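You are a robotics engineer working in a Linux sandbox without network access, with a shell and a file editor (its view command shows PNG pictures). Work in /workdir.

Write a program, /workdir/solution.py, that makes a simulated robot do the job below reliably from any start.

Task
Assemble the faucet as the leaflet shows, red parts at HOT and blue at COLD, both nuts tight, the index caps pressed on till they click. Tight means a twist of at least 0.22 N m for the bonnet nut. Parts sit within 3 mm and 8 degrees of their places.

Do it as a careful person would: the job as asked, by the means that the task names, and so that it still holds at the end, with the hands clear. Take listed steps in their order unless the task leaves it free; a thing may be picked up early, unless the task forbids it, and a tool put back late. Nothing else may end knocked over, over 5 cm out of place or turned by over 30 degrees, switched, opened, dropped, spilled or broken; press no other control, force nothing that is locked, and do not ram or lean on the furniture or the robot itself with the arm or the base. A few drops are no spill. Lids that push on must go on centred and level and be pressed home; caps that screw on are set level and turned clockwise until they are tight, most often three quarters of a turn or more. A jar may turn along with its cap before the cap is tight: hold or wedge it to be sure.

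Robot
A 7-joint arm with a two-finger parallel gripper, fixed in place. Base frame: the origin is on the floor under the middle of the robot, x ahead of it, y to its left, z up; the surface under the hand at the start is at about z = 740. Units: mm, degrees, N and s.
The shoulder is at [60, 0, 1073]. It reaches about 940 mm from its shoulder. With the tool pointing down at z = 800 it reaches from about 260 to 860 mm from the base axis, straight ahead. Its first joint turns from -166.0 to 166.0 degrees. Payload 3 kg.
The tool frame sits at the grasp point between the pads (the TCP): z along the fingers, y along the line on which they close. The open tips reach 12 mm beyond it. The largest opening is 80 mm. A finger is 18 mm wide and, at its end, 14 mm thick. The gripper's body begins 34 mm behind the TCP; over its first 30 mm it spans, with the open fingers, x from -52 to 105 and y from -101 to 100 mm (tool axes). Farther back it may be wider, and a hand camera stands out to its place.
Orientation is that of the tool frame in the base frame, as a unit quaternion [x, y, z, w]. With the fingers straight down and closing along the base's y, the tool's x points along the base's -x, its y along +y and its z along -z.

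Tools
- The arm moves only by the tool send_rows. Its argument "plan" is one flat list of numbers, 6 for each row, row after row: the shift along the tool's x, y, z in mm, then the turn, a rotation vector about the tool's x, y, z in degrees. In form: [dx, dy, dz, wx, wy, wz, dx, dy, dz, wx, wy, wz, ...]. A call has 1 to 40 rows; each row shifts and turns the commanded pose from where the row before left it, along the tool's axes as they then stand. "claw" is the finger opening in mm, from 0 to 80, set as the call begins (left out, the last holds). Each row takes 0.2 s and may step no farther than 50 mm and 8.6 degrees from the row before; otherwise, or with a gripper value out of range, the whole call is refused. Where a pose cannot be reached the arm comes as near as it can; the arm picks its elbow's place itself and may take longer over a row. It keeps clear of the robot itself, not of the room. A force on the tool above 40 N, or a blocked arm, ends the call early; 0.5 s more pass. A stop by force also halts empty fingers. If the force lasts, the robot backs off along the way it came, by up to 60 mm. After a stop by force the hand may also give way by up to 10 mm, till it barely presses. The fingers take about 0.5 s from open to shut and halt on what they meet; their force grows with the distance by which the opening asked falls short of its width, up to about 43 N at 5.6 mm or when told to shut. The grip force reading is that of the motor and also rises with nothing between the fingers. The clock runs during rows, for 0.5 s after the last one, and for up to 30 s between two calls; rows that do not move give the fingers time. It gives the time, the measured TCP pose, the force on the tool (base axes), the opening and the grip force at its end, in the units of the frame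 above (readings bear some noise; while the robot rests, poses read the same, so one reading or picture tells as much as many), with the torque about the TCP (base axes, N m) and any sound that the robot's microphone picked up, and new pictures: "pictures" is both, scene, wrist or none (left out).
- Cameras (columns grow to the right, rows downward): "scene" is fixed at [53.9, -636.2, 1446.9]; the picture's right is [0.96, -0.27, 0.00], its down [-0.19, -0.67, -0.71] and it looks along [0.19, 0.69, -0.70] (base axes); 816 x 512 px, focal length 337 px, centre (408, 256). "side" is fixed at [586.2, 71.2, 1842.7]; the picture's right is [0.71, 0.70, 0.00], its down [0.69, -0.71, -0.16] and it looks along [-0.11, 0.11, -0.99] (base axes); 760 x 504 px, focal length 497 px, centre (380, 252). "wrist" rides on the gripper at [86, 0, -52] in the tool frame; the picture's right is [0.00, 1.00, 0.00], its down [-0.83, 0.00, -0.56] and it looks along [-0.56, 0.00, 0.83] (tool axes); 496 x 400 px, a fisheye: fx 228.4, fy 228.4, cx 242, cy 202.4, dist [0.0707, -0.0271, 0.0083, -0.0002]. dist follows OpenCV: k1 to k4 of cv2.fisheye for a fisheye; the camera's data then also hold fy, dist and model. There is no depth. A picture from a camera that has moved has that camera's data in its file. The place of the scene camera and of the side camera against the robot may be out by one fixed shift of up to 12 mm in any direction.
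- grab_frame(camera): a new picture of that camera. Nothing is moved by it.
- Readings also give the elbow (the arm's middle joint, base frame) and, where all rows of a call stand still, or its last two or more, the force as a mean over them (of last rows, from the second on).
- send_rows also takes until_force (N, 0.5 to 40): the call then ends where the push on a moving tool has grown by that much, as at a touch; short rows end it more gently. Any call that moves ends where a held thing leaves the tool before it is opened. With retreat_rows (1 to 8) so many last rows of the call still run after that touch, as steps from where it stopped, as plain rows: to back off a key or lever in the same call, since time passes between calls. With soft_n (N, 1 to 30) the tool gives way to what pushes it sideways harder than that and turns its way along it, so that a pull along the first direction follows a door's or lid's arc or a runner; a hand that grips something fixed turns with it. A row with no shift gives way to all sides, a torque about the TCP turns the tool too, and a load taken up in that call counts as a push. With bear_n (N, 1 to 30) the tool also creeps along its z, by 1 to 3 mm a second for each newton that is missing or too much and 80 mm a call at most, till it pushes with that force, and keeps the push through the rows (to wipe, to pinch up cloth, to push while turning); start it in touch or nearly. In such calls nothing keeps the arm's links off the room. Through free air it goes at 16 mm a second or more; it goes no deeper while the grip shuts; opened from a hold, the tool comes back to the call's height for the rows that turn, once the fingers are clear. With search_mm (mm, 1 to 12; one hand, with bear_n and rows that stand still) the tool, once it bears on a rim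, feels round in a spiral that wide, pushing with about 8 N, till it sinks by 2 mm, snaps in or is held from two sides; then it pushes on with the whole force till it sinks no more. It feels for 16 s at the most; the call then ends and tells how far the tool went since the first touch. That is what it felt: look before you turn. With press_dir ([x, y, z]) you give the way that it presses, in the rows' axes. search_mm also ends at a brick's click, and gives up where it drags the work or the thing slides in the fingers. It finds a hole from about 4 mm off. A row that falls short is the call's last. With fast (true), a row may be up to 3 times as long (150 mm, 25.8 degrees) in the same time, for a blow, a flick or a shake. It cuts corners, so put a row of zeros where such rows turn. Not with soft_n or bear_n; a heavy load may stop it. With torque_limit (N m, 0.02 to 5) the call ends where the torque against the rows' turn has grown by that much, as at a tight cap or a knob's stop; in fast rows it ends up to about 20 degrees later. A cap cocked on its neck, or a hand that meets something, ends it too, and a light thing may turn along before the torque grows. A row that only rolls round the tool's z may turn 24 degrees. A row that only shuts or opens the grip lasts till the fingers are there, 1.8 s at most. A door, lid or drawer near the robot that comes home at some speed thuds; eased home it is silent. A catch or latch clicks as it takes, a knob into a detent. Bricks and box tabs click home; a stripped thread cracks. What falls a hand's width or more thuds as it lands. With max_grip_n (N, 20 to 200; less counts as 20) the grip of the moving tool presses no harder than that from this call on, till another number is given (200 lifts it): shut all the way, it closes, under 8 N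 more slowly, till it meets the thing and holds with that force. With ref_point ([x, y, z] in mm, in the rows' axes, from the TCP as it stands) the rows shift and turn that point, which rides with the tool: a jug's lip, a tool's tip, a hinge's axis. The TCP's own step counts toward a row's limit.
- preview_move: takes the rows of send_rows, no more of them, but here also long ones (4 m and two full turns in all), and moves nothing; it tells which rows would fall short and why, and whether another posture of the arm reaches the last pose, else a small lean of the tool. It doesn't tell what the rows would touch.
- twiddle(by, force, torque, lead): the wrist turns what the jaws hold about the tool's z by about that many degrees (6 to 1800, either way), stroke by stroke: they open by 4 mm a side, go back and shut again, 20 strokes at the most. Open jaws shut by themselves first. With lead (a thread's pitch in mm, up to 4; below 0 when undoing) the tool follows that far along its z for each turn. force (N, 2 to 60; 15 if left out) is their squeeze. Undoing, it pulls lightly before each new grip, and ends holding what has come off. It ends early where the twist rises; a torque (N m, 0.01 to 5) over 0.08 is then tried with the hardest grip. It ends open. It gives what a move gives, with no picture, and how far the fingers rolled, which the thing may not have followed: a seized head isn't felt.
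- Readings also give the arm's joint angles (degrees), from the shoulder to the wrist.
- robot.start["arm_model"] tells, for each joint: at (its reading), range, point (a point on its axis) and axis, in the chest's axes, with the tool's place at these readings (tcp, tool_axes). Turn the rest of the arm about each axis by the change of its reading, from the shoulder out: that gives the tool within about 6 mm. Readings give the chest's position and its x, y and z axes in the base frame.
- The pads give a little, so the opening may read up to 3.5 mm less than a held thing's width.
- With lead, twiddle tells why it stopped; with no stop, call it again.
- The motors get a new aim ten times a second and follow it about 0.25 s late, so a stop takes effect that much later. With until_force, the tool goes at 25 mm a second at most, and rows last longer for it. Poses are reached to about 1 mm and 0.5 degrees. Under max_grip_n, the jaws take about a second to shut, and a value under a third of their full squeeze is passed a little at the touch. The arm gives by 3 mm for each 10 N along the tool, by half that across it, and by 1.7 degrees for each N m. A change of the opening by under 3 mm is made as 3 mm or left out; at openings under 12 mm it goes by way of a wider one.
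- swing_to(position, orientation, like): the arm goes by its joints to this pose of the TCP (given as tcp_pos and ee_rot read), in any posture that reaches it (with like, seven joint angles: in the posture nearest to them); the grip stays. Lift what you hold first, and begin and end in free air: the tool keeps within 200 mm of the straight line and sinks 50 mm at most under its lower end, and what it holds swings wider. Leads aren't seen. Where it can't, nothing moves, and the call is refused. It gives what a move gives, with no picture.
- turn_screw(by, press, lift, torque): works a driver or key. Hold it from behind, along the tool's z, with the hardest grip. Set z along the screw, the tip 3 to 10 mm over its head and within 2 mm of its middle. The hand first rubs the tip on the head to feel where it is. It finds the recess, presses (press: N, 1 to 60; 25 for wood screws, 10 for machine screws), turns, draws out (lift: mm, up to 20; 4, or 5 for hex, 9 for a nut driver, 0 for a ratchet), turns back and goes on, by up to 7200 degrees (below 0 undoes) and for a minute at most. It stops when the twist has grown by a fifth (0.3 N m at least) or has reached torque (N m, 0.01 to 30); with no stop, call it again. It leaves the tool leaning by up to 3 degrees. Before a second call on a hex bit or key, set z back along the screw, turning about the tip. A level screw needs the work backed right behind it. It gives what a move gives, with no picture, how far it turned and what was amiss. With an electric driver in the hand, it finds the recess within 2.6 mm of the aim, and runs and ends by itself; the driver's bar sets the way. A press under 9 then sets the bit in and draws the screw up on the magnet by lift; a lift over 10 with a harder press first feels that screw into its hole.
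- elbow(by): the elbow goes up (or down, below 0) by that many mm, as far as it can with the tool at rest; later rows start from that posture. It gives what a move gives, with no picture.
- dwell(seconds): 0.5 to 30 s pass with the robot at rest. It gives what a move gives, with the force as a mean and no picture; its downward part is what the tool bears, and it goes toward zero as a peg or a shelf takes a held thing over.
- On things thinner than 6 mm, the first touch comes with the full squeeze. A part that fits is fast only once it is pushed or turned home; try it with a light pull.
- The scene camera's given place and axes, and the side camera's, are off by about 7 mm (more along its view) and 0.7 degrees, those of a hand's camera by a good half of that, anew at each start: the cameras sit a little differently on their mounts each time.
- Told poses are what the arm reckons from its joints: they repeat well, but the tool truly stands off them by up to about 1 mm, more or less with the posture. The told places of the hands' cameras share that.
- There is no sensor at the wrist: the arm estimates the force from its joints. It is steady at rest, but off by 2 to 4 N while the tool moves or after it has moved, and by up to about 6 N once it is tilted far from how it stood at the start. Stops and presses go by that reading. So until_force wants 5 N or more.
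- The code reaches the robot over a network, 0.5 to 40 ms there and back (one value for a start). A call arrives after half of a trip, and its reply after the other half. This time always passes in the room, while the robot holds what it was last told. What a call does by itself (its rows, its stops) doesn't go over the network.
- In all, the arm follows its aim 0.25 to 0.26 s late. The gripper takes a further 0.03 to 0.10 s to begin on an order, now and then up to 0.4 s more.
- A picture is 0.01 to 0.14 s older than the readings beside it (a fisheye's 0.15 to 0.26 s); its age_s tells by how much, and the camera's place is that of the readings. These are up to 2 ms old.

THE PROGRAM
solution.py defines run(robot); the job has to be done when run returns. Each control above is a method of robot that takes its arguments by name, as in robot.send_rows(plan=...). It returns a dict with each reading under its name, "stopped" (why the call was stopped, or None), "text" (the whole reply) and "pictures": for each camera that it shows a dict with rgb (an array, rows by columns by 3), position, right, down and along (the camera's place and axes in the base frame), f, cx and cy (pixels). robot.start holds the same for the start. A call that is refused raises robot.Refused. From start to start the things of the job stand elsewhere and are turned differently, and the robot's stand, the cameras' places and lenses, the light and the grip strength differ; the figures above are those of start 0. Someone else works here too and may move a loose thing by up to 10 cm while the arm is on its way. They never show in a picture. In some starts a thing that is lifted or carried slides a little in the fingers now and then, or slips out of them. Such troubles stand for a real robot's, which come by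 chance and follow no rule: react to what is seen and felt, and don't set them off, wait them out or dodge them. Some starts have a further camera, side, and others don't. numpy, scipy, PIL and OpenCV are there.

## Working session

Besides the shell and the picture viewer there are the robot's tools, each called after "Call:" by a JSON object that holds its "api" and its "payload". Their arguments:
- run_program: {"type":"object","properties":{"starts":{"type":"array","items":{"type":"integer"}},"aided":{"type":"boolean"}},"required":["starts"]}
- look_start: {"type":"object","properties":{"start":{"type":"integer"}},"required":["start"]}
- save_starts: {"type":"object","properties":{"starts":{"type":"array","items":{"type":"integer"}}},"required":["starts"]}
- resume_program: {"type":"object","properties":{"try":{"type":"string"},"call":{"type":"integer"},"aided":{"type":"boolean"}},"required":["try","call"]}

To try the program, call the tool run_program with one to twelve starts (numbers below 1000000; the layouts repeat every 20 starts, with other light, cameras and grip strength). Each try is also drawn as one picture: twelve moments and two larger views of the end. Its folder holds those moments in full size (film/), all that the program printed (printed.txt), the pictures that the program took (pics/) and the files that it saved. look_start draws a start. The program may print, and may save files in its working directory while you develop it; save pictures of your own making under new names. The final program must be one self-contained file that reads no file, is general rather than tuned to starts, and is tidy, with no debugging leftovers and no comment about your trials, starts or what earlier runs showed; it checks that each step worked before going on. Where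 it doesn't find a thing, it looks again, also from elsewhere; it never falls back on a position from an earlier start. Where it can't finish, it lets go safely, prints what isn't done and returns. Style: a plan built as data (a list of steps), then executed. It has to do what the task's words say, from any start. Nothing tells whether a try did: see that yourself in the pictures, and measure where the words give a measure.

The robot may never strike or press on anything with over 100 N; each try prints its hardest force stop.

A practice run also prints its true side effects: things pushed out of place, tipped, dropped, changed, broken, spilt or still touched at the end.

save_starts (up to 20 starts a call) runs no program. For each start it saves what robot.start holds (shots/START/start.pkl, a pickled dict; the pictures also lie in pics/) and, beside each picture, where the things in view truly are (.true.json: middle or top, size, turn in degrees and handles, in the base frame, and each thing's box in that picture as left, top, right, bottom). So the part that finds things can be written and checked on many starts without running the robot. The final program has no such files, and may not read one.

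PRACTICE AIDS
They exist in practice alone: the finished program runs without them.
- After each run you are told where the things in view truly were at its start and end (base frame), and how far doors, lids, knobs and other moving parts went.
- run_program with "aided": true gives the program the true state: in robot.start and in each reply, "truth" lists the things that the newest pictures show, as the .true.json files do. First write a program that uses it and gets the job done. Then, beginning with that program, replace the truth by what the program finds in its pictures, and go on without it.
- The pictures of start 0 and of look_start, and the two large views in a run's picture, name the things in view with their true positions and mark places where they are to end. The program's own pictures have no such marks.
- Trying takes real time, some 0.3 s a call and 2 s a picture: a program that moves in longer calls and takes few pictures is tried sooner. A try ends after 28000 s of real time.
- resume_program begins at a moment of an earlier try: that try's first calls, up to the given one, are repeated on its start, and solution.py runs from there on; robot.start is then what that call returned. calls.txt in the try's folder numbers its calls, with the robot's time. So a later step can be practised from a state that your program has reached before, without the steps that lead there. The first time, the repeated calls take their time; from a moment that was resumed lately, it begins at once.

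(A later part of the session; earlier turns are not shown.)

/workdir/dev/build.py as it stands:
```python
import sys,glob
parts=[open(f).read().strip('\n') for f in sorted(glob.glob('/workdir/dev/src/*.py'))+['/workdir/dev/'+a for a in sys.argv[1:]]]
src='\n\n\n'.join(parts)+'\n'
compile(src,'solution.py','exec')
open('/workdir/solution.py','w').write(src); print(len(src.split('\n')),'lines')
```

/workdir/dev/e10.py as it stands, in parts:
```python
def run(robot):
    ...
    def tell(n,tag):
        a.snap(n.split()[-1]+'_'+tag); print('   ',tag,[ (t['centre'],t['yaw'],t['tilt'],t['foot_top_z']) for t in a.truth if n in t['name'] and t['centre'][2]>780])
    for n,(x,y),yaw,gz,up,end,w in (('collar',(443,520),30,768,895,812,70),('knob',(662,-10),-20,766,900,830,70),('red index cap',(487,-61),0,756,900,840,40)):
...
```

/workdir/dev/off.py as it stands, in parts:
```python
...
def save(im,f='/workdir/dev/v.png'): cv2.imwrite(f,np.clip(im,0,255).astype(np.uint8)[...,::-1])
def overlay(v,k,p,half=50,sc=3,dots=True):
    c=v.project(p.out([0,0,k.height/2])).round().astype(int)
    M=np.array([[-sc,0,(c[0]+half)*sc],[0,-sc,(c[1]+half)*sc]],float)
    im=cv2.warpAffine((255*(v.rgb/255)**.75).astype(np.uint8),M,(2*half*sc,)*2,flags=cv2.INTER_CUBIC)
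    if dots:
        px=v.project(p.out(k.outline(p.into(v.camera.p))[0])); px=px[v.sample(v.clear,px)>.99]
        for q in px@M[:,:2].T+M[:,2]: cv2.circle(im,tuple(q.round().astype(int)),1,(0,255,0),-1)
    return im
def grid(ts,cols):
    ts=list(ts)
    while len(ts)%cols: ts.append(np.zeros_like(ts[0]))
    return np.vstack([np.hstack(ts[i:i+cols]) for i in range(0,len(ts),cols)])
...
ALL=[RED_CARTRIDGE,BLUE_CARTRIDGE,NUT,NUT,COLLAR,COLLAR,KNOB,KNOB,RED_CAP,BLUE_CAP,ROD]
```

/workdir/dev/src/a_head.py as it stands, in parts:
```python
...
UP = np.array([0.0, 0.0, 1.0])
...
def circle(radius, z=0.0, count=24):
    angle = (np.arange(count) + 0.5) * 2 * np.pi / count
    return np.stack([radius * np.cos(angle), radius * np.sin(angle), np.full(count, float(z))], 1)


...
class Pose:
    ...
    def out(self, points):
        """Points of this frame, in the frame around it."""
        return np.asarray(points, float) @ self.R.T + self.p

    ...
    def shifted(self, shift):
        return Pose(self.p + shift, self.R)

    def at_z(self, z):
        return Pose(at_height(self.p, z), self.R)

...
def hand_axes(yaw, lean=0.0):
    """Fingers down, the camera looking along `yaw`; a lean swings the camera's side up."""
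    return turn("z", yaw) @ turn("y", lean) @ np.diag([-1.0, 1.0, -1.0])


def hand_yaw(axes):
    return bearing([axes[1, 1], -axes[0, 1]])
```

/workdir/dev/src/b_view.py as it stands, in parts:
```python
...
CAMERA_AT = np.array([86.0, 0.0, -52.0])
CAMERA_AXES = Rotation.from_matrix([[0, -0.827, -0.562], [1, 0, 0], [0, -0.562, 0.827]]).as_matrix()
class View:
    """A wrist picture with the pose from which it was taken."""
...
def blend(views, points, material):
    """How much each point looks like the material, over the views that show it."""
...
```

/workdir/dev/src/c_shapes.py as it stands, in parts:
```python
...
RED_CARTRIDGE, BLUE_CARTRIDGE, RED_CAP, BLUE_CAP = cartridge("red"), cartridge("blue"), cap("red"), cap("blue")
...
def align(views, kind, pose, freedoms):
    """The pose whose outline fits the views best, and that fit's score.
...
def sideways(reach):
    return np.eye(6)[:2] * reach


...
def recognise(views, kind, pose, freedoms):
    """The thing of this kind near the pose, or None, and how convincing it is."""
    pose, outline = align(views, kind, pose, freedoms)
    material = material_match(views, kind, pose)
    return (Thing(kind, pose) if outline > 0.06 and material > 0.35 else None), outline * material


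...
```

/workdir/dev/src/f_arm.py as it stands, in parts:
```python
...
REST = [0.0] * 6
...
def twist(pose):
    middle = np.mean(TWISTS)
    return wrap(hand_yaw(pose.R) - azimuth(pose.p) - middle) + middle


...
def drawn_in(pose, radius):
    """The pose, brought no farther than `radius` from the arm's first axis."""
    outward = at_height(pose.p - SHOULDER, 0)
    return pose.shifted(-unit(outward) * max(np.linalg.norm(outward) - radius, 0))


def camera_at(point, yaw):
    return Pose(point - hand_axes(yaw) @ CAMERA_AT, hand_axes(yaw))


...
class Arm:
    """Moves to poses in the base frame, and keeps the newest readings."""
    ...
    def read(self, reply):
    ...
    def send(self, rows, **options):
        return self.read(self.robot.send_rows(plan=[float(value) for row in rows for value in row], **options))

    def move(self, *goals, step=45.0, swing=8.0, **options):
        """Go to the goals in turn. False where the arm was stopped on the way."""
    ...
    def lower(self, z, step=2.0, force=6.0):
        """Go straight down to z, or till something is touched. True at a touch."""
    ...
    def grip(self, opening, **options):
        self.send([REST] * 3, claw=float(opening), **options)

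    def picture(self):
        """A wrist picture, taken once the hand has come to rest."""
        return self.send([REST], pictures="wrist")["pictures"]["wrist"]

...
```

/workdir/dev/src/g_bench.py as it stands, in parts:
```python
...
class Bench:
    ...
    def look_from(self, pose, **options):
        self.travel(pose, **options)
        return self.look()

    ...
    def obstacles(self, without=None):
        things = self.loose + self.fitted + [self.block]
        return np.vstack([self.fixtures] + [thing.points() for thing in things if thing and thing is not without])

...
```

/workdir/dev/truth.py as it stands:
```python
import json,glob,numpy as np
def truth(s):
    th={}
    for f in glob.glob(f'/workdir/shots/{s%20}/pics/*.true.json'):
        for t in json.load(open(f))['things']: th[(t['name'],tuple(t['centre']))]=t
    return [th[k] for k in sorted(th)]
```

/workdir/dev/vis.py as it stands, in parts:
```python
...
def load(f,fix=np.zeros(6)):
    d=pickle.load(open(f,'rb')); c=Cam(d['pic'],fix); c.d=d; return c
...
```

```bash
cd /workdir; cat >> dev/off.py <<'E'
KIND={k.name:k for k in ALL}
class Run:
    def __init__(s,r):
        s.dir=glob.glob('/workdir/runs/'+r+'*')[0] if not r.startswith(('runs','/')) else r
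        d=pickle.load(open(s.dir+'/log.pkl','rb')); s.calls=d['calls']; s.mount=d['mount']; s.wood=d['wood']
        s.frame=d['frame'] and Pose(*d['frame']); s.leaflet=d['leaflet'] and Pose(*d['leaflet'])
    def view(s,i):
        c=s.calls[i]; p=dict(c['pic'],rgb=cv2.imdecode(c['pic']['rgb'],1)); v=View(p,c['opening'],s.mount,s.wood); v.truth=c['truth']; v.call=c; v.i=i; return v
    def pics(s,*tags): return [i for i,c in enumerate(s.calls) if c['pic'] and all(t in c['st'] for t in tags)]
def full(v,sc=1,label=''):
    im=cv2.resize((255*(v.rgb[::-1,::-1]/255)**.75).astype(np.uint8),None,fx=sc,fy=sc,interpolation=cv2.INTER_CUBIC); cv2.putText(im,label,(3,14),0,.5,(255,255,0),1); return im
E
sed -n 17,44p runs/018_start25/log.txt | cut -c1-220
cat > dev/t12.py <<'E'
from off import *
r=Run('018'); T=[]
for i in r.pics('fit')[:7]:
    v=r.view(i); k=RED_CARTRIDGE if i<30 else BLUE_CARTRIDGE; p=Pose(np.array([119,687,740.] if i<30 else [243,421,740.]))
    q,s=align([v],k,p,sideways(8)); print(i,v.call['st'][:3],q.p-p.p,s,[blend([v],q.out(circle(r_,z)),m).mean() for m,r_,z in k.marks])
    T.append(overlay(v,k,q,75,2))
save(grid(T,4))
E
python dev/t12.py
```

```text
16 26.2 move<travel<look_from<map_table [344.7 368.6 879.7] tw 186 ln 0 o 80.1/0 F [-1.6 -0.8  0.4] Tz -0.03 q3 37  
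17 27.0 look<look_from<map_table [344.4 368.8 879.8] tw 186 ln 0 o 80.1/0 F [-1.2 -0.5  0.2] Tz -0.04 q3 37  
18 33.9 move<travel<look_from<measure<find<fetch<fit [119.3 600.5 880. ] tw 186 ln 0 o 80.1/0 F [-2.2 -2.1  0.2] Tz 0.02 q3 40  
19 34.7 look<look_from<measure<find<fetch<fit [119.  600.6 880.1] tw 186 ln 0 o 80.1/0 F [-2.4 -1.5  0.6] Tz 0.01 q3 40  
20 36.1 move<travel<look_from<pick<fetch<fit [119.5 686.8 835.9] tw 185 ln 0 o 22.0/0 F [ 0.6 -0.1  2.8] Tz -0.04 q3 35  
21 36.8 look<look_from<pick<fetch<fit [119.8 686.5 835.8] tw 185 ln 0 o 22.0/0 F [0.4 0.1 2.9] Tz -0.05 q3 35  
22 39.8 move<lower<pick<fetch<fit [119.5 686.9 790.2] tw 185 ln 0 o 22.0/0 F [-1.7 -0.4  3. ] Tz 0.04 q3 33  
23 41.1 grip<pick<fetch<fit [119.5 686.9 790.3] tw 185 ln 0 o 7.0/42 F [-1.7 -0.3  3.1] Tz 0.07 q3 33  
24 41.9 look<pick<fetch<fit [119.5 686.9 790.3] tw 185 ln 0 o 7.0/42 F [-1.6 -0.4  3.2] Tz 0.07 q3 33 held red cartridge off [ 0.1 -0.4  0. ] tilt 0 
25 43.1 move<pick<fetch<fit [119.4 686.5 834.9] tw 185 ln 0 o 7.0/42 F [-2.9 -1.3 -0.5] Tz -0.06 q3 34 held red cartridge off [ 0.5 -0.3 -0.4] tilt 0 
26 45.4 move<travel<fit [317.7 516.2 863.8] tw 187 ln 0 o 7.0/42 F [-0.1 -0.4  2.6] Tz -0.01 q3 34 held red cartridge off [ 0.8 -0.   0.5] tilt 0 
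27 46.1 look<fit [318.  515.9 863.8] tw 187 ln 0 o 7.0/42 F [-0.3 -0.6  2.9] Tz -0.03 q3 34 held red cartridge off [0.1 0.  0.5] tilt 0 
28 46.9 move<fit [317.9 516.4 855.8] tw 187 ln 0 o 7.0/41 F [ 0.  -1.2  2.5] Tz -0.01 q3 33 held red cartridge off [ 0.6 -0.1 -0.5] tilt 0 
29 49.7 move<lower<fit [317.7 516.  837.4] tw 187 ln 0 o 7.0/42 F [-1.  0.  2.] Tz 0.01 q3 32 held red cartridge off [0.1 0.3 0.1] tilt 0 stopped in row 11: touch
30 51.0 grip<let_go<fit [317.7 516.  837.3] tw 187 ln 0 o 19.9/0 F [-1.1  0.   1.7] Tz 0.00 q3 32 held red cartridge off [0.1 0.3 0. ] tilt 0 
31 52.2 move<let_go<fit [318.1 515.9 885.2] tw 187 ln 0 o 19.9/0 F [-1.1 -0.8  0.1] Tz -0.13 q3 36  
32 54.2 move<travel<look_from<measure<find<fetch<fit [213.8 339.2 880.2] tw 184 ln 0 o 19.9/0 F [ 0.5 -0.7  1.3] Tz 0.00 q3 47  
33 54.9 look<look_from<measure<find<fetch<fit [213.4 339.7 880. ] tw 184 ln 0 o 19.9/0 F [ 0.4 -1.1  1.2] Tz 0.01 q3 47  
34 57.5 move<travel<look_from<pick<fetch<fit [242.8 420.1 836.3] tw 123 ln 0 o 23.1/0 F [-1.4  0.7  1. ] Tz 0.09 q3 41  
35 58.3 look<look_from<pick<fetch<fit [243.1 419.8 836.3] tw 123 ln 0 o 23.1/0 F [-1.   0.6  0.8] Tz 0.09 q3 41  
** fit blue cartridge at COLD: the blue cartridge is no longer where it was
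36 59.7 move<travel<look_from<measure<find<fetch<fit [162.4 390.8 879.6] tw 125 ln 1 o 23.1/0 F [-1.  0.  1.] Tz 0.00 q3 58  
37 60.4 look<look_from<measure<find<fetch<fit [162.4 390.8 879.6] tw 124 ln 0 o 23.1/0 F [-0.9  0.   0.7] Tz 0.02 q3 58  
38 61.9 move<travel<look_from<pick<fetch<fit [242.6 420.2 835.6] tw 124 ln 0 o 23.1/0 F [-1.2 -0.3  1.7] Tz 0.00 q3 42  
39 62.6 look<look_from<pick<fetch<fit [242.6 420.7 836.1] tw 124 ln 0 o 23.1/0 F [-1.3 -0.4  1.7] Tz -0.01 q3 43  
** fit blue cartridge at COLD: the blue cartridge is no longer where it was
40 64.0 move<travel<look_from<measure<find<fetch<fit [162.4 390.6 879.8] tw 125 ln 0 o 23.1/0 F [-0.5  0.1  1.4] Tz -0.01 q3 62  
41 64.7 look<look_from<measure<find<fetch<fit [162.4 390.6 879.7] tw 125 ln 0 o 23.1/0 F [-0.4  0.1  1.3] Tz -0.04 q3 62  
19 ['look', 'look_from', 'measure'] [ 0.77 -0.11  0.  ] 0.33802562319292995 [np.float32(0.6024365), np.float32(0.99900097)]
21 ['look', 'look_from', 'pick'] [ 0.47 -0.86  0.  ] 0.26203309867268837 [np.float32(0.6578589), np.float32(0.99900097)]
24 ['look', 'pick', 'fetch'] [ 0.56 -1.14  0.  ] 0.2343811240836477 [np.float32(0.71583515), np.float32(0.99900097)]
27 ['look', 'fit'] [-8.88 -9.52  0.  ] -0.003728913890423197 [np.float32(0.0), np.float32(0.0)]
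33 ['look', 'look_from', 'measure'] [ 0.19 -0.67  0.  ] 0.39128667226797864 [np.float32(0.6749465), np.float32(0.99900097)]
35 ['look', 'look_from', 'pick'] [-1.05 -0.86  0.  ] 0.17202716183077507 [np.float32(0.29316503), np.float32(0.99900097)]
37 ['look', 'look_from', 'measure'] [ 0.   -0.77  0.  ] 0.3854737875208908 [np.float32(0.651747), np.float32(0.99900097)]
```

View /workdir/dev/v.png

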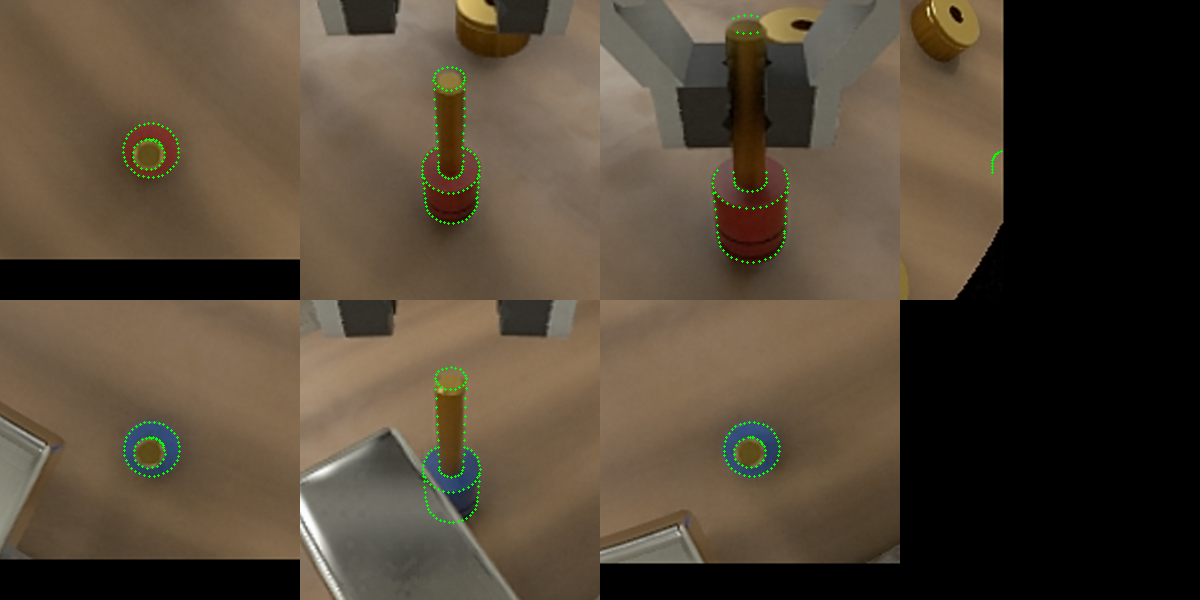

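```bash
cd /workdir; cat > dev/sub.py <<'E'
def sub(f,*pairs):
    p='/workdir/dev/'+(f if '.' in f else 'src/'+[x for x in __import__('os').listdir('/workdir/dev/src') if x.startswith(f)][0]); s=open(p).read()
    for a,b in zip(pairs[::2],pairs[1::2]):
        assert s.count(a)==1,(s.count(a),a); s=s.replace(a,b)
    open(p,'w').write(s)
E
cd dev; python - <<'E'
from sub import sub
sub('f','''def camera_at(point, yaw):
    return Pose(point - hand_axes(yaw) @ CAMERA_AT, hand_axes(yaw))


''','')
sub('g','''    def over_table(''','''    def camera_at(self, point, yaw):
        axes = hand_axes(yaw)
        return Pose(point - axes @ (CAMERA_AT + CAMERA_AXES @ self.mount[:3]), axes)

    def over_table(''','drawn_in(camera_at(','drawn_in(self.camera_at(','self.look_from(camera_at(','self.look_from(self.camera_at(',
'''min(gap, 16) - 0.01 * abs(twist(pose) - now), pose)''','''min(gap, 16) - 0.005 * abs(twist(pose) - now) - (twist(pose) / 70 - 1) ** 2, pose)''',
'''    def roomiest(''','''    def in_sight(self, view, thing):
        """Whether nothing else stands between the camera and the thing."""
        line = np.linspace(thing.middle, view.camera.p, 40)[4:]
        return cKDTree(self.obstacles(thing)).query(line)[0].min() > thing.kind.radius / 2 + 4

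    def roomiest(''')
sub('h','drawn_in(camera_at(','drawn_in(self.camera_at(',
'''        seen, _ = recognise([view], kind, thing.pose, sideways(8))
        if seen is None or np.linalg.norm(seen.pose.p - thing.pose.p) > 6:
''','''        if self.in_sight(view, thing) and align([view], kind, thing.pose, sideways(3))[1] < 0.05:
''')
E
cd ..; python dev/build.py log.py
```

```text
1047 lines
```

Call:
{"api": "run_program", "payload": {"starts": [25], "aided": true}}

```text
start 25: the program ran to its end; ended at 475 s after 272 calls; force stops 0; side effects: none; picture: runs/019_start25/film.png
truly, at the start (base frame, mm): red valve cartridge middle [119.0, 687.0, 772.0], turned 78.0 degrees; chrome collar middle [-75.0, 642.0, 753.0], turned 14.0 degrees; acrylic knob middle [477.0, 312.0, 757.0], turned 55.0 degrees; blue valve cartridge middle [243.0, 421.0, 772.0], turned -146.0 degrees; chrome collar middle [347.0, 341.0, 753.0], turned -2.0 degrees; acrylic knob middle [627.0, 367.0, 757.0], turned 178.0 degrees; lift rod middle [531.0, 120.0, 790.0], turned -28.0 degrees; bonnet nut middle [99.0, 593.0, 750.0], turned 120.0 degrees; red index cap middle [521.0, 243.0, 747.0], turned -53.0 degrees; bonnet nut middle [234.0, 665.0, 750.0], turned 106.0 degrees; blue index cap middle [325.0, 240.0, 747.0], turned -117.0 degrees; rod block middle [529.0, 119.0, 755.0], turned -28.0 degrees
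truly, at the end (base frame, mm): red valve cartridge middle [318.0, 517.0, 819.0], turned 59.0 degrees; chrome collar middle [391.0, 444.0, 800.0], turned -35.0 degrees; acrylic knob middle [318.0, 517.0, 832.0], turned 95.0 degrees; blue valve cartridge middle [390.0, 445.0, 819.0], turned -155.0 degrees; chrome collar middle [319.0, 517.0, 800.0], turned 38.0 degrees; acrylic knob middle [390.0, 445.0, 832.0], turned -163.0 degrees; lift rod middle [365.0, 495.0, 810.0], turned 24.0 degrees; bonnet nut middle [390.0, 445.0, 805.0], turned 60.0 degrees; red index cap middle [318.0, 517.0, 852.0], turned -13.0 degrees; bonnet nut middle [317.0, 517.0, 805.0], turned 75.0 degrees; blue index cap middle [390.0, 444.0, 853.0], turned -107.0 degrees; leaflet middle [467.0, 698.0, 873.0], turned -47.0 degrees; rod block middle [529.0, 119.0, 755.0], turned -28.0 degrees
[30] SLIDE grip<let_go<fit held red cartridge off [ 0.   0.1 -2.1] tilt 0 was [-0.2  0.2  0.1] 0 z 835
[44] fit [390.6 444.9 837.8] the tool went since the first touch: [-0.1, -0.2, -12.2]|stopped in row 2: it sank and bears again, or is held from two sides
[66] stroke 0 0.00 0.00 twist -40 z 819.5
[70] stroke 1 0.01 -0.01 twist -40 z 818.5
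[74] stroke 2 0.07 0.03 twist -40 z 818.9
[78] stroke 3 0.01 0.02 twist -40 z 819.8
[82] stroke 4 -0.10 -0.12 twist -36 z 818.9
[86] stroke 5 -0.13 -0.12 twist 178 z 819.0
[90] stroke 6 0.03 0.06 twist 175 z 819.1
[92] fetch<fit [317.6 516.  884. ] out of reach, approached as far as the arm can: row 1
[112] stroke 0 0.10 0.04 twist -41 z 818.9
[116] stroke 1 0.09 -0.01 twist -40 z 818.8
[120] stroke 2 0.06 0.03 twist -41 z 819.0
[124] stroke 3 0.12 0.07 twist -40 z 820.0
[128] stroke 4 -0.36 -0.34 twist -36 z 819.1
[132] stroke 5 -0.06 -0.08 twist 169 z 819.3
[136] stroke 6 0.07 0.11 twist 168 z 819.7
[243] fit [391.2 443.4 863.5] the tool went since the first touch: [0.6, -1.0, -3.6]|stopped in row 2: it sank and bears again, or is held from two sides
[271] SLIDE grip<let_go<fit held lift rod off [-2.4  2.1  1.4] tilt 4 was [-0.5 -0.2  0.4] 1 z 849
```

View /workdir/runs/019_start25/film.png

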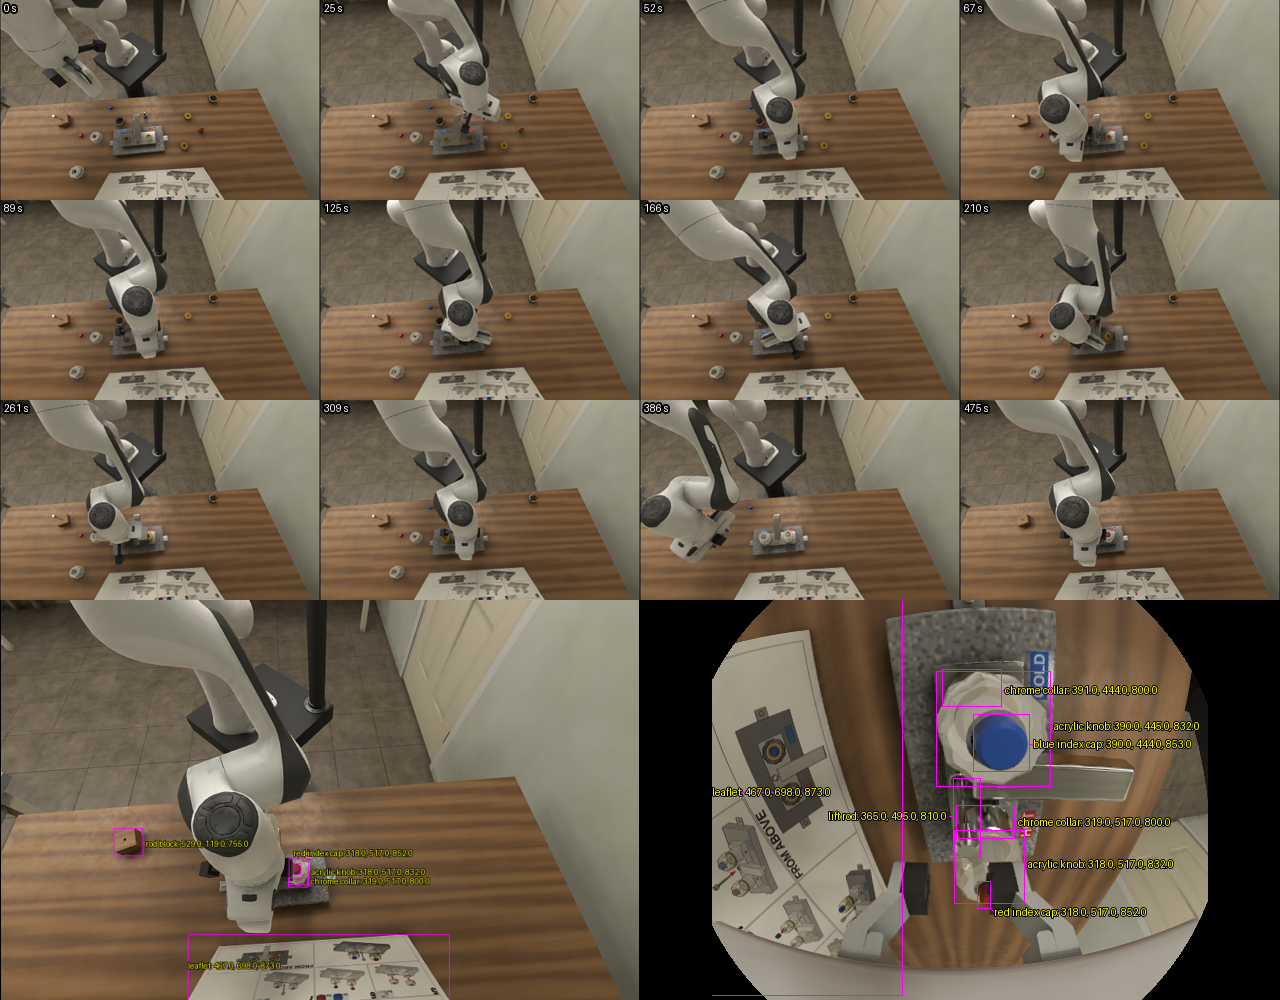

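```bash
cd /workdir; grep -E "^(2[6-9]|3[01]|4[1-5]|6[0-2]|7[5-9]|8[0-9]|9[0-3]|12[5-9]|13[0-6]|22[3-9]|23[0-1]|24[0-9]|25[0-5]) " runs/019_start25/log.txt | cut -c1-200 | sed 's/<fetch//; s/<travel//'
```

```text
26 46.3 move<fit [317.8 515.3 864.4] tw 77 ln 0 o 7.0/42 F [-1.8  0.1  0.1] Tz 0.10 q3 20 held red cartridge off [-0.4  0.  -0.1] tilt 0 
27 47.0 look<fit [317.8 516.  864.6] tw 77 ln 0 o 7.0/42 F [-1.6 -0.1  0.2] Tz 0.05 q3 20 held red cartridge off [-0.6 -0.2  0.1] tilt 0 
28 47.8 move<fit [317.9 516.2 856.8] tw 77 ln 0 o 7.0/42 F [-1.9 -1.9  0.9] Tz 0.11 q3 20 held red cartridge off [-0.6 -0.   0.3] tilt 0 
29 50.5 move<lower<fit [318.7 516.6 837.6] tw 77 ln 0 o 7.0/42 F [-0.2 -0.9  4.9] Tz 0.16 q3 19 held red cartridge off [-0.2  0.2  0.1] tilt 0 
30 51.9 grip<let_go<fit [318.5 516.7 835.4] tw 77 ln 0 o 19.9/0 F [-0.1  0.3  2. ] Tz 0.11 q3 19 held red cartridge off [ 0.   0.1 -2.1] tilt 0 
31 53.0 move<let_go<fit [318.3 516.3 885. ] tw 77 ln 0 o 19.9/0 F [-1.7 -1.9  0.7] Tz 0.03 q3 22  
41 67.0 look<fit [389.9 444.5 864.2] tw 77 ln 0 o 7.0/42 F [-1.8  0.1  1.1] Tz 0.08 q3 17 held blue cartridge off [ 0.   0.2 -0.5] tilt 0 
42 67.8 move<fit [390.6 445.  856.8] tw 77 ln 0 o 7.0/42 F [-0.7 -0.2  0.2] Tz 0.06 q3 17 held blue cartridge off [-0.2 -0.3  0.1] tilt 0 
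43 69.6 move<lower<fit [390.8 445.2 850. ] tw 77 ln 0 o 7.0/41 F [-0.9 -0.3  1.3] Tz 0.05 q3 17 held blue cartridge off [-0.8  0.7  0.3] tilt 0 stopped in row 6: touch
44 73.0 fit [390.6 444.9 837.8] tw 77 ln 0 o 7.0/42 F [-0.3 -1.3  0.7] Tz 0.09 q3 16 held blue cartridge off [-0.9  0.3  0.1] tilt 0 the tool went since the first touch: [-0.1, -0.2, -12.2]|stopped in
45 74.3 grip<let_go<fit [390.6 444.9 837.8] tw 77 ln 0 o 19.9/0 F [ 0.  -1.2  0. ] Tz 0.10 q3 16 held blue cartridge off [-0.9  0.3  0.1] tilt 0 
60 101.3 move<let_go<fit [318.3 515.7 884.9] tw 77 ln 0 o 47.9/0 F [-1.6  0.5  0. ] Tz -0.01 q3 24  
61 104.8 move<tighten [317.8 516.3 859.4] tw 180 ln 0 o 47.9/0 F [-1.9 -0.7  1.1] Tz 0.02 q3 39  
62 107.4 move<lower<tighten [318.2 515.9 819.8] tw 180 ln 0 o 47.9/0 F [-1.5 -0.5  2.5] Tz 0.09 q3 35  
75 140.6 move<tighten [318.  516.4 819.9] tw 180 ln 0 o 45.8/0 F [-1.1 -1.3  2.9] Tz 0.09 q3 37  
76 141.9 grip<tighten [317.7 516.5 819.8] tw 180 ln 0 o 36.0/33 F [-2.7  1.3  3.1] Tz 0.19 q3 37  
77 146.8 move<tighten [317.8 517.  818.7] tw -40 ln 0 o 36.0/33 F [-4.3  2.8  2.4] Tz 0.01 q3 -4  
78 148.2 grip<tighten [318.6 516.2 819.8] tw -40 ln 0 o 45.8/0 F [-2.7 -1.   1.8] Tz -0.01 q3 -4  
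79 150.9 move<tighten [317.8 516.4 819.6] tw 180 ln 0 o 45.8/0 F [-2.3 -0.8  1. ] Tz 0.03 q3 37  
80 152.2 grip<tighten [317.4 516.6 819.7] tw 180 ln 0 o 35.7/33 F [-4.4  1.6  1.1] Tz 0.02 q3 37  
81 157.3 move<tighten [318.2 517.2 819. ] tw -36 ln 0 o 35.7/33 F [-2.8  0.8  0.8] Tz -0.10 q3 -3  stopped in row 22: the torque grew by the amount asked
82 158.7 grip<tighten [317.5 516.6 818.9] tw -36 ln 0 o 46.5/0 F [-2.4 -0.1  0.6] Tz 0.02 q3 -3  
83 161.4 move<tighten [318.4 516.1 819.3] tw 181 ln 0 o 46.5/0 F [-2.2 -1.   0.6] Tz 0.05 q3 38  
84 162.9 grip<tighten [317.4 516.1 819. ] tw 181 ln 0 o 35.0/34 F [-3.1  1.8  1. ] Tz 0.02 q3 38  
85 163.8 move<tighten [317.2 515.8 819.1] tw 178 ln 0 o 35.0/34 F [-1.6 -0.9 -0.5] Tz -0.13 q3 38  stopped in row 2: the torque grew by the amount asked
86 165.1 grip<tighten [317.2 515.8 819. ] tw 178 ln 0 o 46.2/0 F [-0.6 -1.5 -0.6] Tz -0.01 q3 38  
87 165.8 move<tighten [317.9 516.6 819.2] tw 180 ln 0 o 46.2/0 F [-1.5 -1.8  0.3] Tz 0.01 q3 38  
88 167.3 grip<tighten [317.5 516.6 819.2] tw 180 ln 0 o 35.3/33 F [-3.1  0.4  0.3] Tz -0.19 q3 38  
89 168.2 move<tighten [317.3 516.2 819. ] tw 175 ln 0 o 35.3/33 F [-2.4 -1.2  1.2] Tz 0.03 q3 38  stopped in row 2: the torque grew by the amount asked
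90 169.6 grip<tighten [317.3 516.2 819.1] tw 175 ln 0 o 46.2/0 F [-1.1  1.1 -0.2] Tz -0.03 q3 38  
91 170.5 move<tighten [317.7 515.6 884.5] tw 175 ln 0 o 46.2/0 F [-2.1 -0.3  1.5] Tz 0.04 q3 45  
92 171.9 raise_elbow<fit [317.6 516.  884. ] tw 175 ln 0 o 46.2/0 F [-1.5 -0.1  1. ] Tz 0.09 q3 14  out of reach, approached as far as the arm can: row 1
93 174.5 move<look_from<measure<find<fit [ 18.  590.  878.6] tw 86 ln 0 o 46.2/0 F [-1.3  0.7  0.4] Tz 0.06 q3 13  
125 248.0 move<tighten [390.4 444.  820.2] tw 180 ln 0 o 45.8/0 F [-1.3 -1.5  2.3] Tz 0.04 q3 10  
126 249.5 grip<tighten [389.6 444.6 819.7] tw 180 ln 0 o 35.0/33 F [-3.2  0.6  2.6] Tz 0.06 q3 10  
127 254.6 move<tighten [390.2 444.8 819.1] tw -36 ln 0 o 35.0/34 F [-2.4  1.9  0.1] Tz -0.36 q3 -30  stopped in row 22: the torque grew by the amount asked
128 255.9 grip<tighten [390.2 444.8 819.1] tw -36 ln 0 o 46.2/0 F [-2.   0.2  0.2] Tz -0.02 q3 -30  
129 258.7 move<tighten [389.5 444.9 819.3] tw 181 ln 0 o 46.2/0 F [-2.   0.4  0.2] Tz 0.04 q3 10  
130 260.0 grip<tighten [389.7 444.5 819.2] tw 181 ln 0 o 35.7/33 F [-2.1  1.   0.2] Tz 0.03 q3 10  
131 261.0 move<tighten [389.6 444.6 819.3] tw 169 ln 0 o 35.3/32 F [-1.6 -2.4  0.1] Tz -0.06 q3 9  stopped in row 3: the torque grew by the amount asked
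132 262.4 grip<tighten [389.6 444.6 819.3] tw 169 ln 0 o 46.5/0 F [-1.5 -2.1  0. ] Tz 0.02 q3 9  
133 263.1 move<tighten [390.7 444.2 819.7] tw 180 ln 0 o 46.5/0 F [-0.8 -0.7  0.5] Tz 0.05 q3 11  
134 264.4 grip<tighten [389.9 445.  819.7] tw 180 ln 0 o 35.7/32 F [-2.8  1.5 -0.3] Tz 0.16 q3 11  
135 265.5 move<tighten [389.7 444.9 819.7] tw 168 ln 0 o 35.3/32 F [-0.5 -0.7  0.7] Tz 0.07 q3 10  stopped in row 3: the torque grew by the amount asked
136 266.6 grip<tighten [389.7 444.9 819.7] tw 168 ln 0 o 46.5/0 F [-0.7 -0.5  0.2] Tz -0.04 q3 10  
223 409.8 move<press [318.1 517.  872.6] tw 66 ln 0 o 0.0/29 F [-2.3 -0.9  5.8] Tz 0.07 q3 16  
224 410.5 move<press [318.  517.  872.5] tw 66 ln 0 o 0.0/29 F [-1.2  0.1  7.6] Tz 0.06 q3 16  
225 411.2 move<press [318.2 517.4 872.5] tw 66 ln 0 o 0.0/28 F [-2.6 -1.4  9.9] Tz 0.07 q3 16  
226 411.9 move<press [318.2 517.4 872.4] tw 66 ln 0 o 0.0/29 F [-1.8 -1.3 11.7] Tz 0.08 q3 16  
227 412.6 move<press [318.2 517.4 872.4] tw 66 ln 0 o 0.0/29 F [-2.2 -1.9 13.8] Tz 0.08 q3 16  
228 413.4 move<press [318.2 517.4 872.3] tw 66 ln 0 o 0.0/29 F [-2.5 -2.7 15.9] Tz 0.08 q3 16  
229 414.1 move<press [318.2 517.1 871.5] tw 66 ln 0 o 0.0/29 F [-2.8 -3.7 16.3] Tz 0.08 q3 16  heard: snap
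230 414.8 move<press [317.6 516.3 886.6] tw 66 ln 0 o 0.0/29 F [-1.9  0.4  0.2] Tz -0.09 q3 16  
231 416.8 move<look_from<measure<find<fit [282.9 308.9 878.1] tw 66 ln 0 o 0.0/29 F [-2.   0.   1.5] Tz 0.02 q3 16  
240 428.4 look<fit [390.  444.1 882.3] tw 66 ln 0 o 18.5/42 F [-2.  -1.   0.8] Tz -0.06 q3 15 held blue cap off [-1.1  0.5 -0.6] tilt 0 
241 429.2 move<fit [390.6 444.2 874. ] tw 67 ln 0 o 18.5/42 F [-0.1 -0.5  1.2] Tz 0.04 q3 15 held blue cap off [-0.7  0.1 -0.9] tilt 0 
242 431.0 move<lower<fit [390.7 444.2 867.2] tw 67 ln 0 o 18.5/42 F [-0.1 -2.   3. ] Tz 0.03 q3 15 held blue cap off [-0.8  0.2 -0.7] tilt 0 stopped in row 7: touch
243 438.6 fit [391.2 443.4 863.5] tw 67 ln 0 o 18.5/42 F [ 0.1 -0.8  2.2] Tz -0.09 q3 16 held blue cap off [-0.8  0.7 -0.4] tilt 0 the tool went since the first touch: [0.6, -1.0, -3.6]|stopped in row
244 439.7 grip<let_go<fit [391.2 443.4 863.4] tw 67 ln 0 o 30.4/0 F [ 0.4 -0.8  1.6] Tz -0.09 q3 16 held blue cap off [-0.8  0.7 -0.5] tilt 0 heard: snap
245 440.6 move<let_go<fit [391.  443.2 884.3] tw 67 ln 0 o 30.4/0 F [ 0.3 -0.6 -1.1] Tz -0.13 q3 16  
246 442.0 move<press [390.4 444.1 884.2] tw 67 ln 0 o 0.0/29 F [-0.3 -0.2 -0.4] Tz -0.07 q3 16  
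247 444.1 move<lower<press [390.4 444.4 872.8] tw 67 ln 0 o 0.0/29 F [-0.8 -0.1  3.2] Tz 0.10 q3 16  stopped in row 8: touch
248 444.8 move<press [390.4 444.4 872.8] tw 67 ln 0 o 0.0/28 F [-0.9 -0.4  5.6] Tz 0.11 q3 16  
249 445.6 move<press [390.4 444.4 872.8] tw 67 ln 0 o 0.0/29 F [-1.4 -1.1  7.7] Tz 0.11 q3 16  
250 446.3 move<press [390.4 444.4 872.8] tw 67 ln 0 o 0.0/29 F [-2.  -1.9 10. ] Tz 0.10 q3 16  
251 447.0 move<press [390.4 444.4 872.7] tw 67 ln 0 o 0.0/29 F [-2.5 -2.5 12.2] Tz 0.10 q3 16  
252 447.7 move<press [390.4 444.4 872.7] tw 67 ln 0 o 0.0/29 F [-3.3 -3.2 14.4] Tz 0.11 q3 16  
253 448.4 move<press [390.4 444.4 872.7] tw 67 ln 0 o 0.0/29 F [-3.6 -3.9 16.5] Tz 0.10 q3 16  
254 449.2 move<press [390.4 444.4 872.7] tw 67 ln 0 o 0.0/29 F [-4.1 -4.6 18.8] Tz 0.12 q3 16  
255 449.9 move<press [390.4 444.4 872.7] tw 67 ln 0 o 0.0/29 F [-4.6 -5.3 20.9] Tz 0.11 q3 16  
```

```bash
cd /workdir; cat > dev/t13.py <<'E'
from off import *
r=Run(sys.argv[1]); name=sys.argv[2]
for i in range(int(sys.argv[3]),int(sys.argv[4])):
    c=r.calls[i]; ts=[t for t in c['truth'] if any(n in t['name'] for n in name.split(',')) and np.linalg.norm(np.subtract(t['centre'],c['p'])[:2])<30]
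    print(i,c['st'][0],'hand %.1f'%hand_yaw(c['R']),'%.1f'%c['p'][2],[(t['name'][-4:],t['centre'],t['yaw'],t['tilt'],t['foot_top_z']) for t in ts],[t[:30] for t in c['text']])
E
python dev/t13.py 019 nut 76 92; python dev/t13.py 019 nut 126 138; python dev/t13.py 019 cap,knob 227 231;  python dev/t13.py 019 cap,knob 241 249; python dev/t13.py 019 cap,knob 256 259
```

```text
76 grip hand -116.5 819.8 [(' nut', [317.0, 517.0, 807.0], 155.0, 0, [797.0, 817.0])] []
77 move hand 23.3 818.7 [(' nut', [317.0, 517.0, 806.0], -65.0, 0, [796.0, 816.0])] []
78 grip hand 23.3 819.8 [(' nut', [317.0, 517.0, 806.0], -65.0, 0, [796.0, 816.0])] []
79 move hand -116.2 819.6 [(' nut', [317.0, 517.0, 806.0], -65.0, 0, [796.0, 816.0])] []
80 grip hand -116.7 819.7 [(' nut', [317.0, 517.0, 806.0], -66.0, 0, [796.0, 816.0])] []
81 move hand 27.3 819.0 [(' nut', [317.0, 517.0, 805.0], 79.0, 0, [795.0, 815.0])] ['stopped in row 22: the torque ']
82 grip hand 27.8 818.9 [(' nut', [317.0, 517.0, 805.0], 79.0, 0, [795.0, 815.0])] []
83 move hand -115.6 819.3 [(' nut', [317.0, 517.0, 805.0], 79.0, 0, [795.0, 815.0])] []
84 grip hand -116.0 819.0 [(' nut', [317.0, 517.0, 805.0], 79.0, 0, [795.0, 815.0])] []
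85 move hand -118.8 819.1 [(' nut', [317.0, 517.0, 805.0], 76.0, 0, [795.0, 815.0])] ['stopped in row 2: the torque g']
86 grip hand -118.3 819.0 [(' nut', [317.0, 517.0, 805.0], 76.0, 0, [795.0, 815.0])] []
87 move hand -116.4 819.2 [(' nut', [317.0, 517.0, 805.0], 76.0, 0, [795.0, 815.0])] []
88 grip hand -116.7 819.2 [(' nut', [317.0, 517.0, 805.0], 76.0, 0, [795.0, 815.0])] []
89 move hand -121.7 819.0 [(' nut', [317.0, 517.0, 805.0], 75.0, 0, [795.0, 815.0])] ['stopped in row 2: the torque g']
90 grip hand -121.7 819.1 [(' nut', [317.0, 517.0, 805.0], 75.0, 0, [795.0, 815.0])] []
91 move hand -121.7 884.5 [(' nut', [317.0, 517.0, 805.0], 75.0, 0, [795.0, 815.0])] []
126 grip hand -126.7 819.7 [(' nut', [390.0, 445.0, 806.0], -82.0, 0, [796.0, 816.0])] []
127 move hand 17.0 819.1 [(' nut', [390.0, 445.0, 805.0], 62.0, 0, [795.0, 815.0])] ['stopped in row 22: the torque ']
128 grip hand 17.8 819.1 [(' nut', [390.0, 445.0, 805.0], 62.0, 0, [795.0, 815.0])] []
129 move hand -125.5 819.3 [(' nut', [390.0, 445.0, 805.0], 62.0, 0, [795.0, 815.0])] []
130 grip hand -126.0 819.2 [(' nut', [390.0, 445.0, 805.0], 62.0, 0, [795.0, 815.0])] []
131 move hand -137.9 819.3 [(' nut', [390.0, 445.0, 805.0], 61.0, 0, [795.0, 815.0])] ['stopped in row 3: the torque g']
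132 grip hand -137.9 819.3 [(' nut', [390.0, 445.0, 805.0], 61.0, 0, [795.0, 815.0])] []
133 move hand -126.5 819.7 [(' nut', [390.0, 445.0, 805.0], 61.0, 0, [795.0, 815.0])] []
134 grip hand -126.4 819.7 [(' nut', [390.0, 445.0, 805.0], 61.0, 0, [795.0, 815.0])] []
135 move hand -138.5 819.7 [(' nut', [390.0, 445.0, 805.0], 60.0, 0, [795.0, 815.0])] ['stopped in row 3: the torque g']
136 grip hand -138.5 819.7 [(' nut', [390.0, 445.0, 805.0], 60.0, 0, [795.0, 815.0])] []
137 move hand -138.5 884.6 [(' nut', [390.0, 445.0, 805.0], 60.0, 0, [795.0, 815.0])] []
227 move hand 129.8 872.4 [('knob', [318.0, 517.0, 832.0], 95.0, 0, [815.0, 849.0]), (' cap', [318.0, 518.0, 853.0], -13.0, 0, [845.0, 860.0])] []
228 move hand 129.8 872.3 [('knob', [318.0, 517.0, 832.0], 95.0, 0, [815.0, 849.0]), (' cap', [318.0, 518.0, 853.0], -13.0, 0, [845.0, 860.0])] []
229 move hand 129.8 871.5 [('knob', [318.0, 517.0, 832.0], 95.0, 0, [815.0, 849.0]), (' cap', [318.0, 517.0, 852.0], -13.0, 0, [844.0, 859.0])] ['heard: snap']
230 move hand 129.9 886.6 [('knob', [318.0, 517.0, 832.0], 95.0, 0, [815.0, 849.0]), (' cap', [318.0, 517.0, 852.0], -13.0, 0, [844.0, 859.0])] []
241 move hand 120.3 874.0 [('knob', [390.0, 445.0, 832.0], -163.0, 0, [815.0, 849.0]), (' cap', [390.0, 445.0, 864.0], -107.0, 0, [856.0, 871.0])] []
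242 move hand 120.1 867.2 [('knob', [390.0, 445.0, 832.0], -163.0, 0, [815.0, 849.0]), (' cap', [390.0, 445.0, 857.0], -107.0, 0, [849.0, 864.0])] ['stopped in row 7: touch']
243 fit hand 120.4 863.5 [('knob', [390.0, 445.0, 832.0], -163.0, 0, [815.0, 849.0]), (' cap', [390.0, 444.0, 853.0], -107.0, 0, [845.0, 861.0])] ['the tool went since the first ', 'stopped in row 2: it sank and ']
244 grip hand 120.4 863.4 [('knob', [390.0, 445.0, 832.0], -163.0, 0, [815.0, 849.0]), (' cap', [390.0, 444.0, 853.0], -107.0, 0, [846.0, 861.0])] ['heard: snap']
245 move hand 120.4 884.3 [('knob', [390.0, 445.0, 832.0], -163.0, 0, [815.0, 849.0]), (' cap', [390.0, 444.0, 853.0], -107.0, 0, [846.0, 861.0])] []
246 move hand 119.9 884.2 [('knob', [390.0, 445.0, 832.0], -163.0, 0, [815.0, 849.0]), (' cap', [390.0, 444.0, 853.0], -107.0, 0, [846.0, 861.0])] []
247 move hand 119.9 872.8 [('knob', [390.0, 445.0, 832.0], -163.0, 0, [815.0, 849.0]), (' cap', [390.0, 444.0, 853.0], -107.0, 0, [846.0, 861.0])] ['stopped in row 8: touch']
248 move hand 119.9 872.8 [('knob', [390.0, 445.0, 832.0], -163.0, 0, [815.0, 849.0]), (' cap', [390.0, 444.0, 853.0], -107.0, 0, [846.0, 861.0])] []
256 move hand 119.9 872.7 [('knob', [390.0, 445.0, 832.0], -163.0, 0, [815.0, 849.0]), (' cap', [390.0, 444.0, 853.0], -107.0, 0, [845.0, 861.0])] []
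257 move hand 119.9 872.7 [('knob', [390.0, 445.0, 832.0], -163.0, 0, [815.0, 849.0]), (' cap', [390.0, 444.0, 853.0], -107.0, 0, [845.0, 861.0])] []
258 move hand 119.7 885.9 [('knob', [390.0, 445.0, 832.0], -163.0, 0, [815.0, 849.0]), (' cap', [390.0, 444.0, 853.0], -107.0, 0, [846.0, 861.0])] []
```

```bash
cd /workdir; cat > dev/x3.py <<'E'
def run(robot):
    np.set_printoptions(suppress=True,precision=1)
    arm=Arm(robot)
    def tell(tag):
        r=arm.send([REST]); print(tag,arm.pose.p,arm.force,arm.opening,[(t['name'][-4:],t['centre'],t['tilt'],t['foot_top_z']) for t in r['truth'] if ('cap' in t['name'] or 'knob' in t['name']) and np.linalg.norm(np.subtract(t['centre'],arm.pose.p)[:2])<30])
    read=arm.read
    def rd(r):
        read(r)
        if 'heard' in r['text']: print('HEARD',r['text'].split('heard')[1][:20])
        return r
    arm.read=rd
    for xy in ((390.3,444.5),(318,516.8)):
        g=Pose(np.array([*xy,890]),hand_axes(120)); arm.move(g,claw=30); arm.picture(); arm.move(g.at_z(864),step=5); arm.grip(0); tell('grip')
        for k in range(3): arm.move(arm.aim.shifted(2*UP)); tell('pull')
        arm.grip(30); arm.move(g); tell('left')
        if xy[0]>380:
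            arm.grip(0); arm.lower(865,force=5)
            for k in range(5): arm.move(arm.aim.shifted(-3*UP),step=1); tell('press')
            arm.move(g)
E
python dev/build.py x3.py
```

```text
1026 lines
```

Call:
{"api": "resume_program", "payload": {"try": "runs/019_start25", "call": 258, "aided": true}}

```text
start 25: the program ran to its end; ended at 493 s after 41 calls; force stops 0; side effects: none; picture: runs/020_start25/film.png
truly, at the start (base frame, mm): red valve cartridge middle [119.0, 687.0, 772.0], turned 78.0 degrees; chrome collar middle [-75.0, 642.0, 753.0], turned 14.0 degrees; acrylic knob middle [477.0, 312.0, 757.0], turned 55.0 degrees; blue valve cartridge middle [243.0, 421.0, 772.0], turned -146.0 degrees; chrome collar middle [347.0, 341.0, 753.0], turned -2.0 degrees; acrylic knob middle [627.0, 367.0, 757.0], turned 178.0 degrees; lift rod middle [531.0, 120.0, 790.0], turned -28.0 degrees; bonnet nut middle [99.0, 593.0, 750.0], turned 120.0 degrees; red index cap middle [521.0, 243.0, 747.0], turned -53.0 degrees; bonnet nut middle [234.0, 665.0, 750.0], turned 106.0 degrees; blue index cap middle [325.0, 240.0, 747.0], turned -117.0 degrees; rod block middle [529.0, 119.0, 755.0], turned -28.0 degrees
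truly, at the end (base frame, mm): red valve cartridge middle [318.0, 517.0, 819.0], turned 59.0 degrees; chrome collar middle [391.0, 444.0, 800.0], turned -35.0 degrees; acrylic knob middle [318.0, 517.0, 832.0], turned 95.0 degrees; blue valve cartridge middle [390.0, 445.0, 819.0], turned -155.0 degrees; chrome collar middle [319.0, 517.0, 800.0], turned 38.0 degrees; acrylic knob middle [390.0, 445.0, 832.0], turned -163.0 degrees; lift rod middle [531.0, 120.0, 790.0], turned -28.0 degrees; bonnet nut middle [390.0, 445.0, 805.0], turned 60.0 degrees; red index cap middle [318.0, 517.0, 852.0], turned -13.0 degrees; bonnet nut middle [317.0, 517.0, 805.0], turned 75.0 degrees; blue index cap middle [390.0, 444.0, 853.0], turned -107.0 degrees; leaflet middle [467.0, 698.0, 873.0], turned -47.0 degrees
grip [390.5 444.3 864.8] [-2.2 -0.2  1.3] 17.8 [('knob', [390.0, 445.0, 832.0], 0, [815.0, 849.0]), (' cap', [390.0, 444.0, 853.0], 0, [846.0, 861.0])]
pull [390.6 444.3 864.9] [-2.2  0.  -4.6] 17.8 [('knob', [390.0, 445.0, 832.0], 0, [815.0, 849.0]), (' cap', [390.0, 444.0, 853.0], 0, [846.0, 861.0])]
pull [390.6 444.3 864.9] [ -2.3   0.1 -10.9] 17.8 [('knob', [390.0, 445.0, 832.0], 0, [815.0, 849.0]), (' cap', [390.0, 444.0, 853.0], 0, [846.0, 861.0])]
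pull [390.6 444.4 864.9] [ -2.3  -0.1 -17.1] 17.8 [('knob', [390.0, 445.0, 832.0], 0, [815.0, 849.0]), (' cap', [390.0, 444.0, 853.0], 0, [846.0, 861.0])]
left [390.5 444.3 891. ] [-1.1 -0.8  0.4] 30.1 [('knob', [390.0, 445.0, 832.0], 0, [815.0, 849.0]), (' cap', [390.0, 444.0, 853.0], 0, [846.0, 861.0])]
press [390.5 444.4 872.9] [-3.1 -3.9  7.9] 0.0 [('knob', [390.0, 445.0, 832.0], 0, [815.0, 849.0]), (' cap', [390.0, 444.0, 853.0], 0, [846.0, 861.0])]
press [390.6 444.4 872.8] [-4.6 -5.9 14.6] 0.0 [('knob', [390.0, 445.0, 832.0], 0, [815.0, 849.0]), (' cap', [390.0, 444.0, 853.0], 0, [845.0, 861.0])]
press [390.6 444.4 872.8] [-6.3 -8.  21. ] 0.0 [('knob', [390.0, 445.0, 832.0], 0, [815.0, 849.0]), (' cap', [390.0, 444.0, 853.0], 0, [845.0, 861.0])]
press [390.6 444.5 872.7] [ -7.7 -10.1  27.7] 0.0 [('knob', [390.0, 445.0, 832.0], 0, [815.0, 849.0]), (' cap', [390.0, 444.0, 853.0], 0, [845.0, 861.0])]
press [390.6 444.5 872.7] [ -9.3 -12.1  34.2] 0.0 [('knob', [390.0, 445.0, 832.0], 0, [815.0, 849.0]), (' cap', [390.0, 445.0, 853.0], 1, [845.0, 861.0])]
grip [318.3 516.4 863.8] [-0.1  0.3  1.2] 17.8 [('knob', [318.0, 517.0, 832.0], 0, [815.0, 849.0]), (' cap', [318.0, 517.0, 852.0], 0, [844.0, 859.0])]
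pull [318.3 516.4 863.8] [-0.7  0.1 -4.9] 17.8 [('knob', [318.0, 517.0, 832.0], 0, [815.0, 849.0]), (' cap', [318.0, 517.0, 852.0], 0, [844.0, 859.0])]
pull [318.3 516.4 863.9] [ -0.9   0.3 -11. ] 17.8 [('knob', [318.0, 517.0, 832.0], 0, [815.0, 849.0]), (' cap', [318.0, 517.0, 852.0], 0, [844.0, 859.0])]
pull [318.3 516.4 864. ] [ -1.2   0.3 -17.2] 17.5 [('knob', [318.0, 517.0, 832.0], 0, [815.0, 849.0]), (' cap', [318.0, 517.0, 852.0], 0, [844.0, 859.0])]
left [318.1 516.6 890. ] [-0.8 -0.5  0.9] 29.7 [('knob', [318.0, 517.0, 832.0], 0, [815.0, 849.0]), (' cap', [318.0, 517.0, 852.0], 0, [844.0, 859.0])]
```

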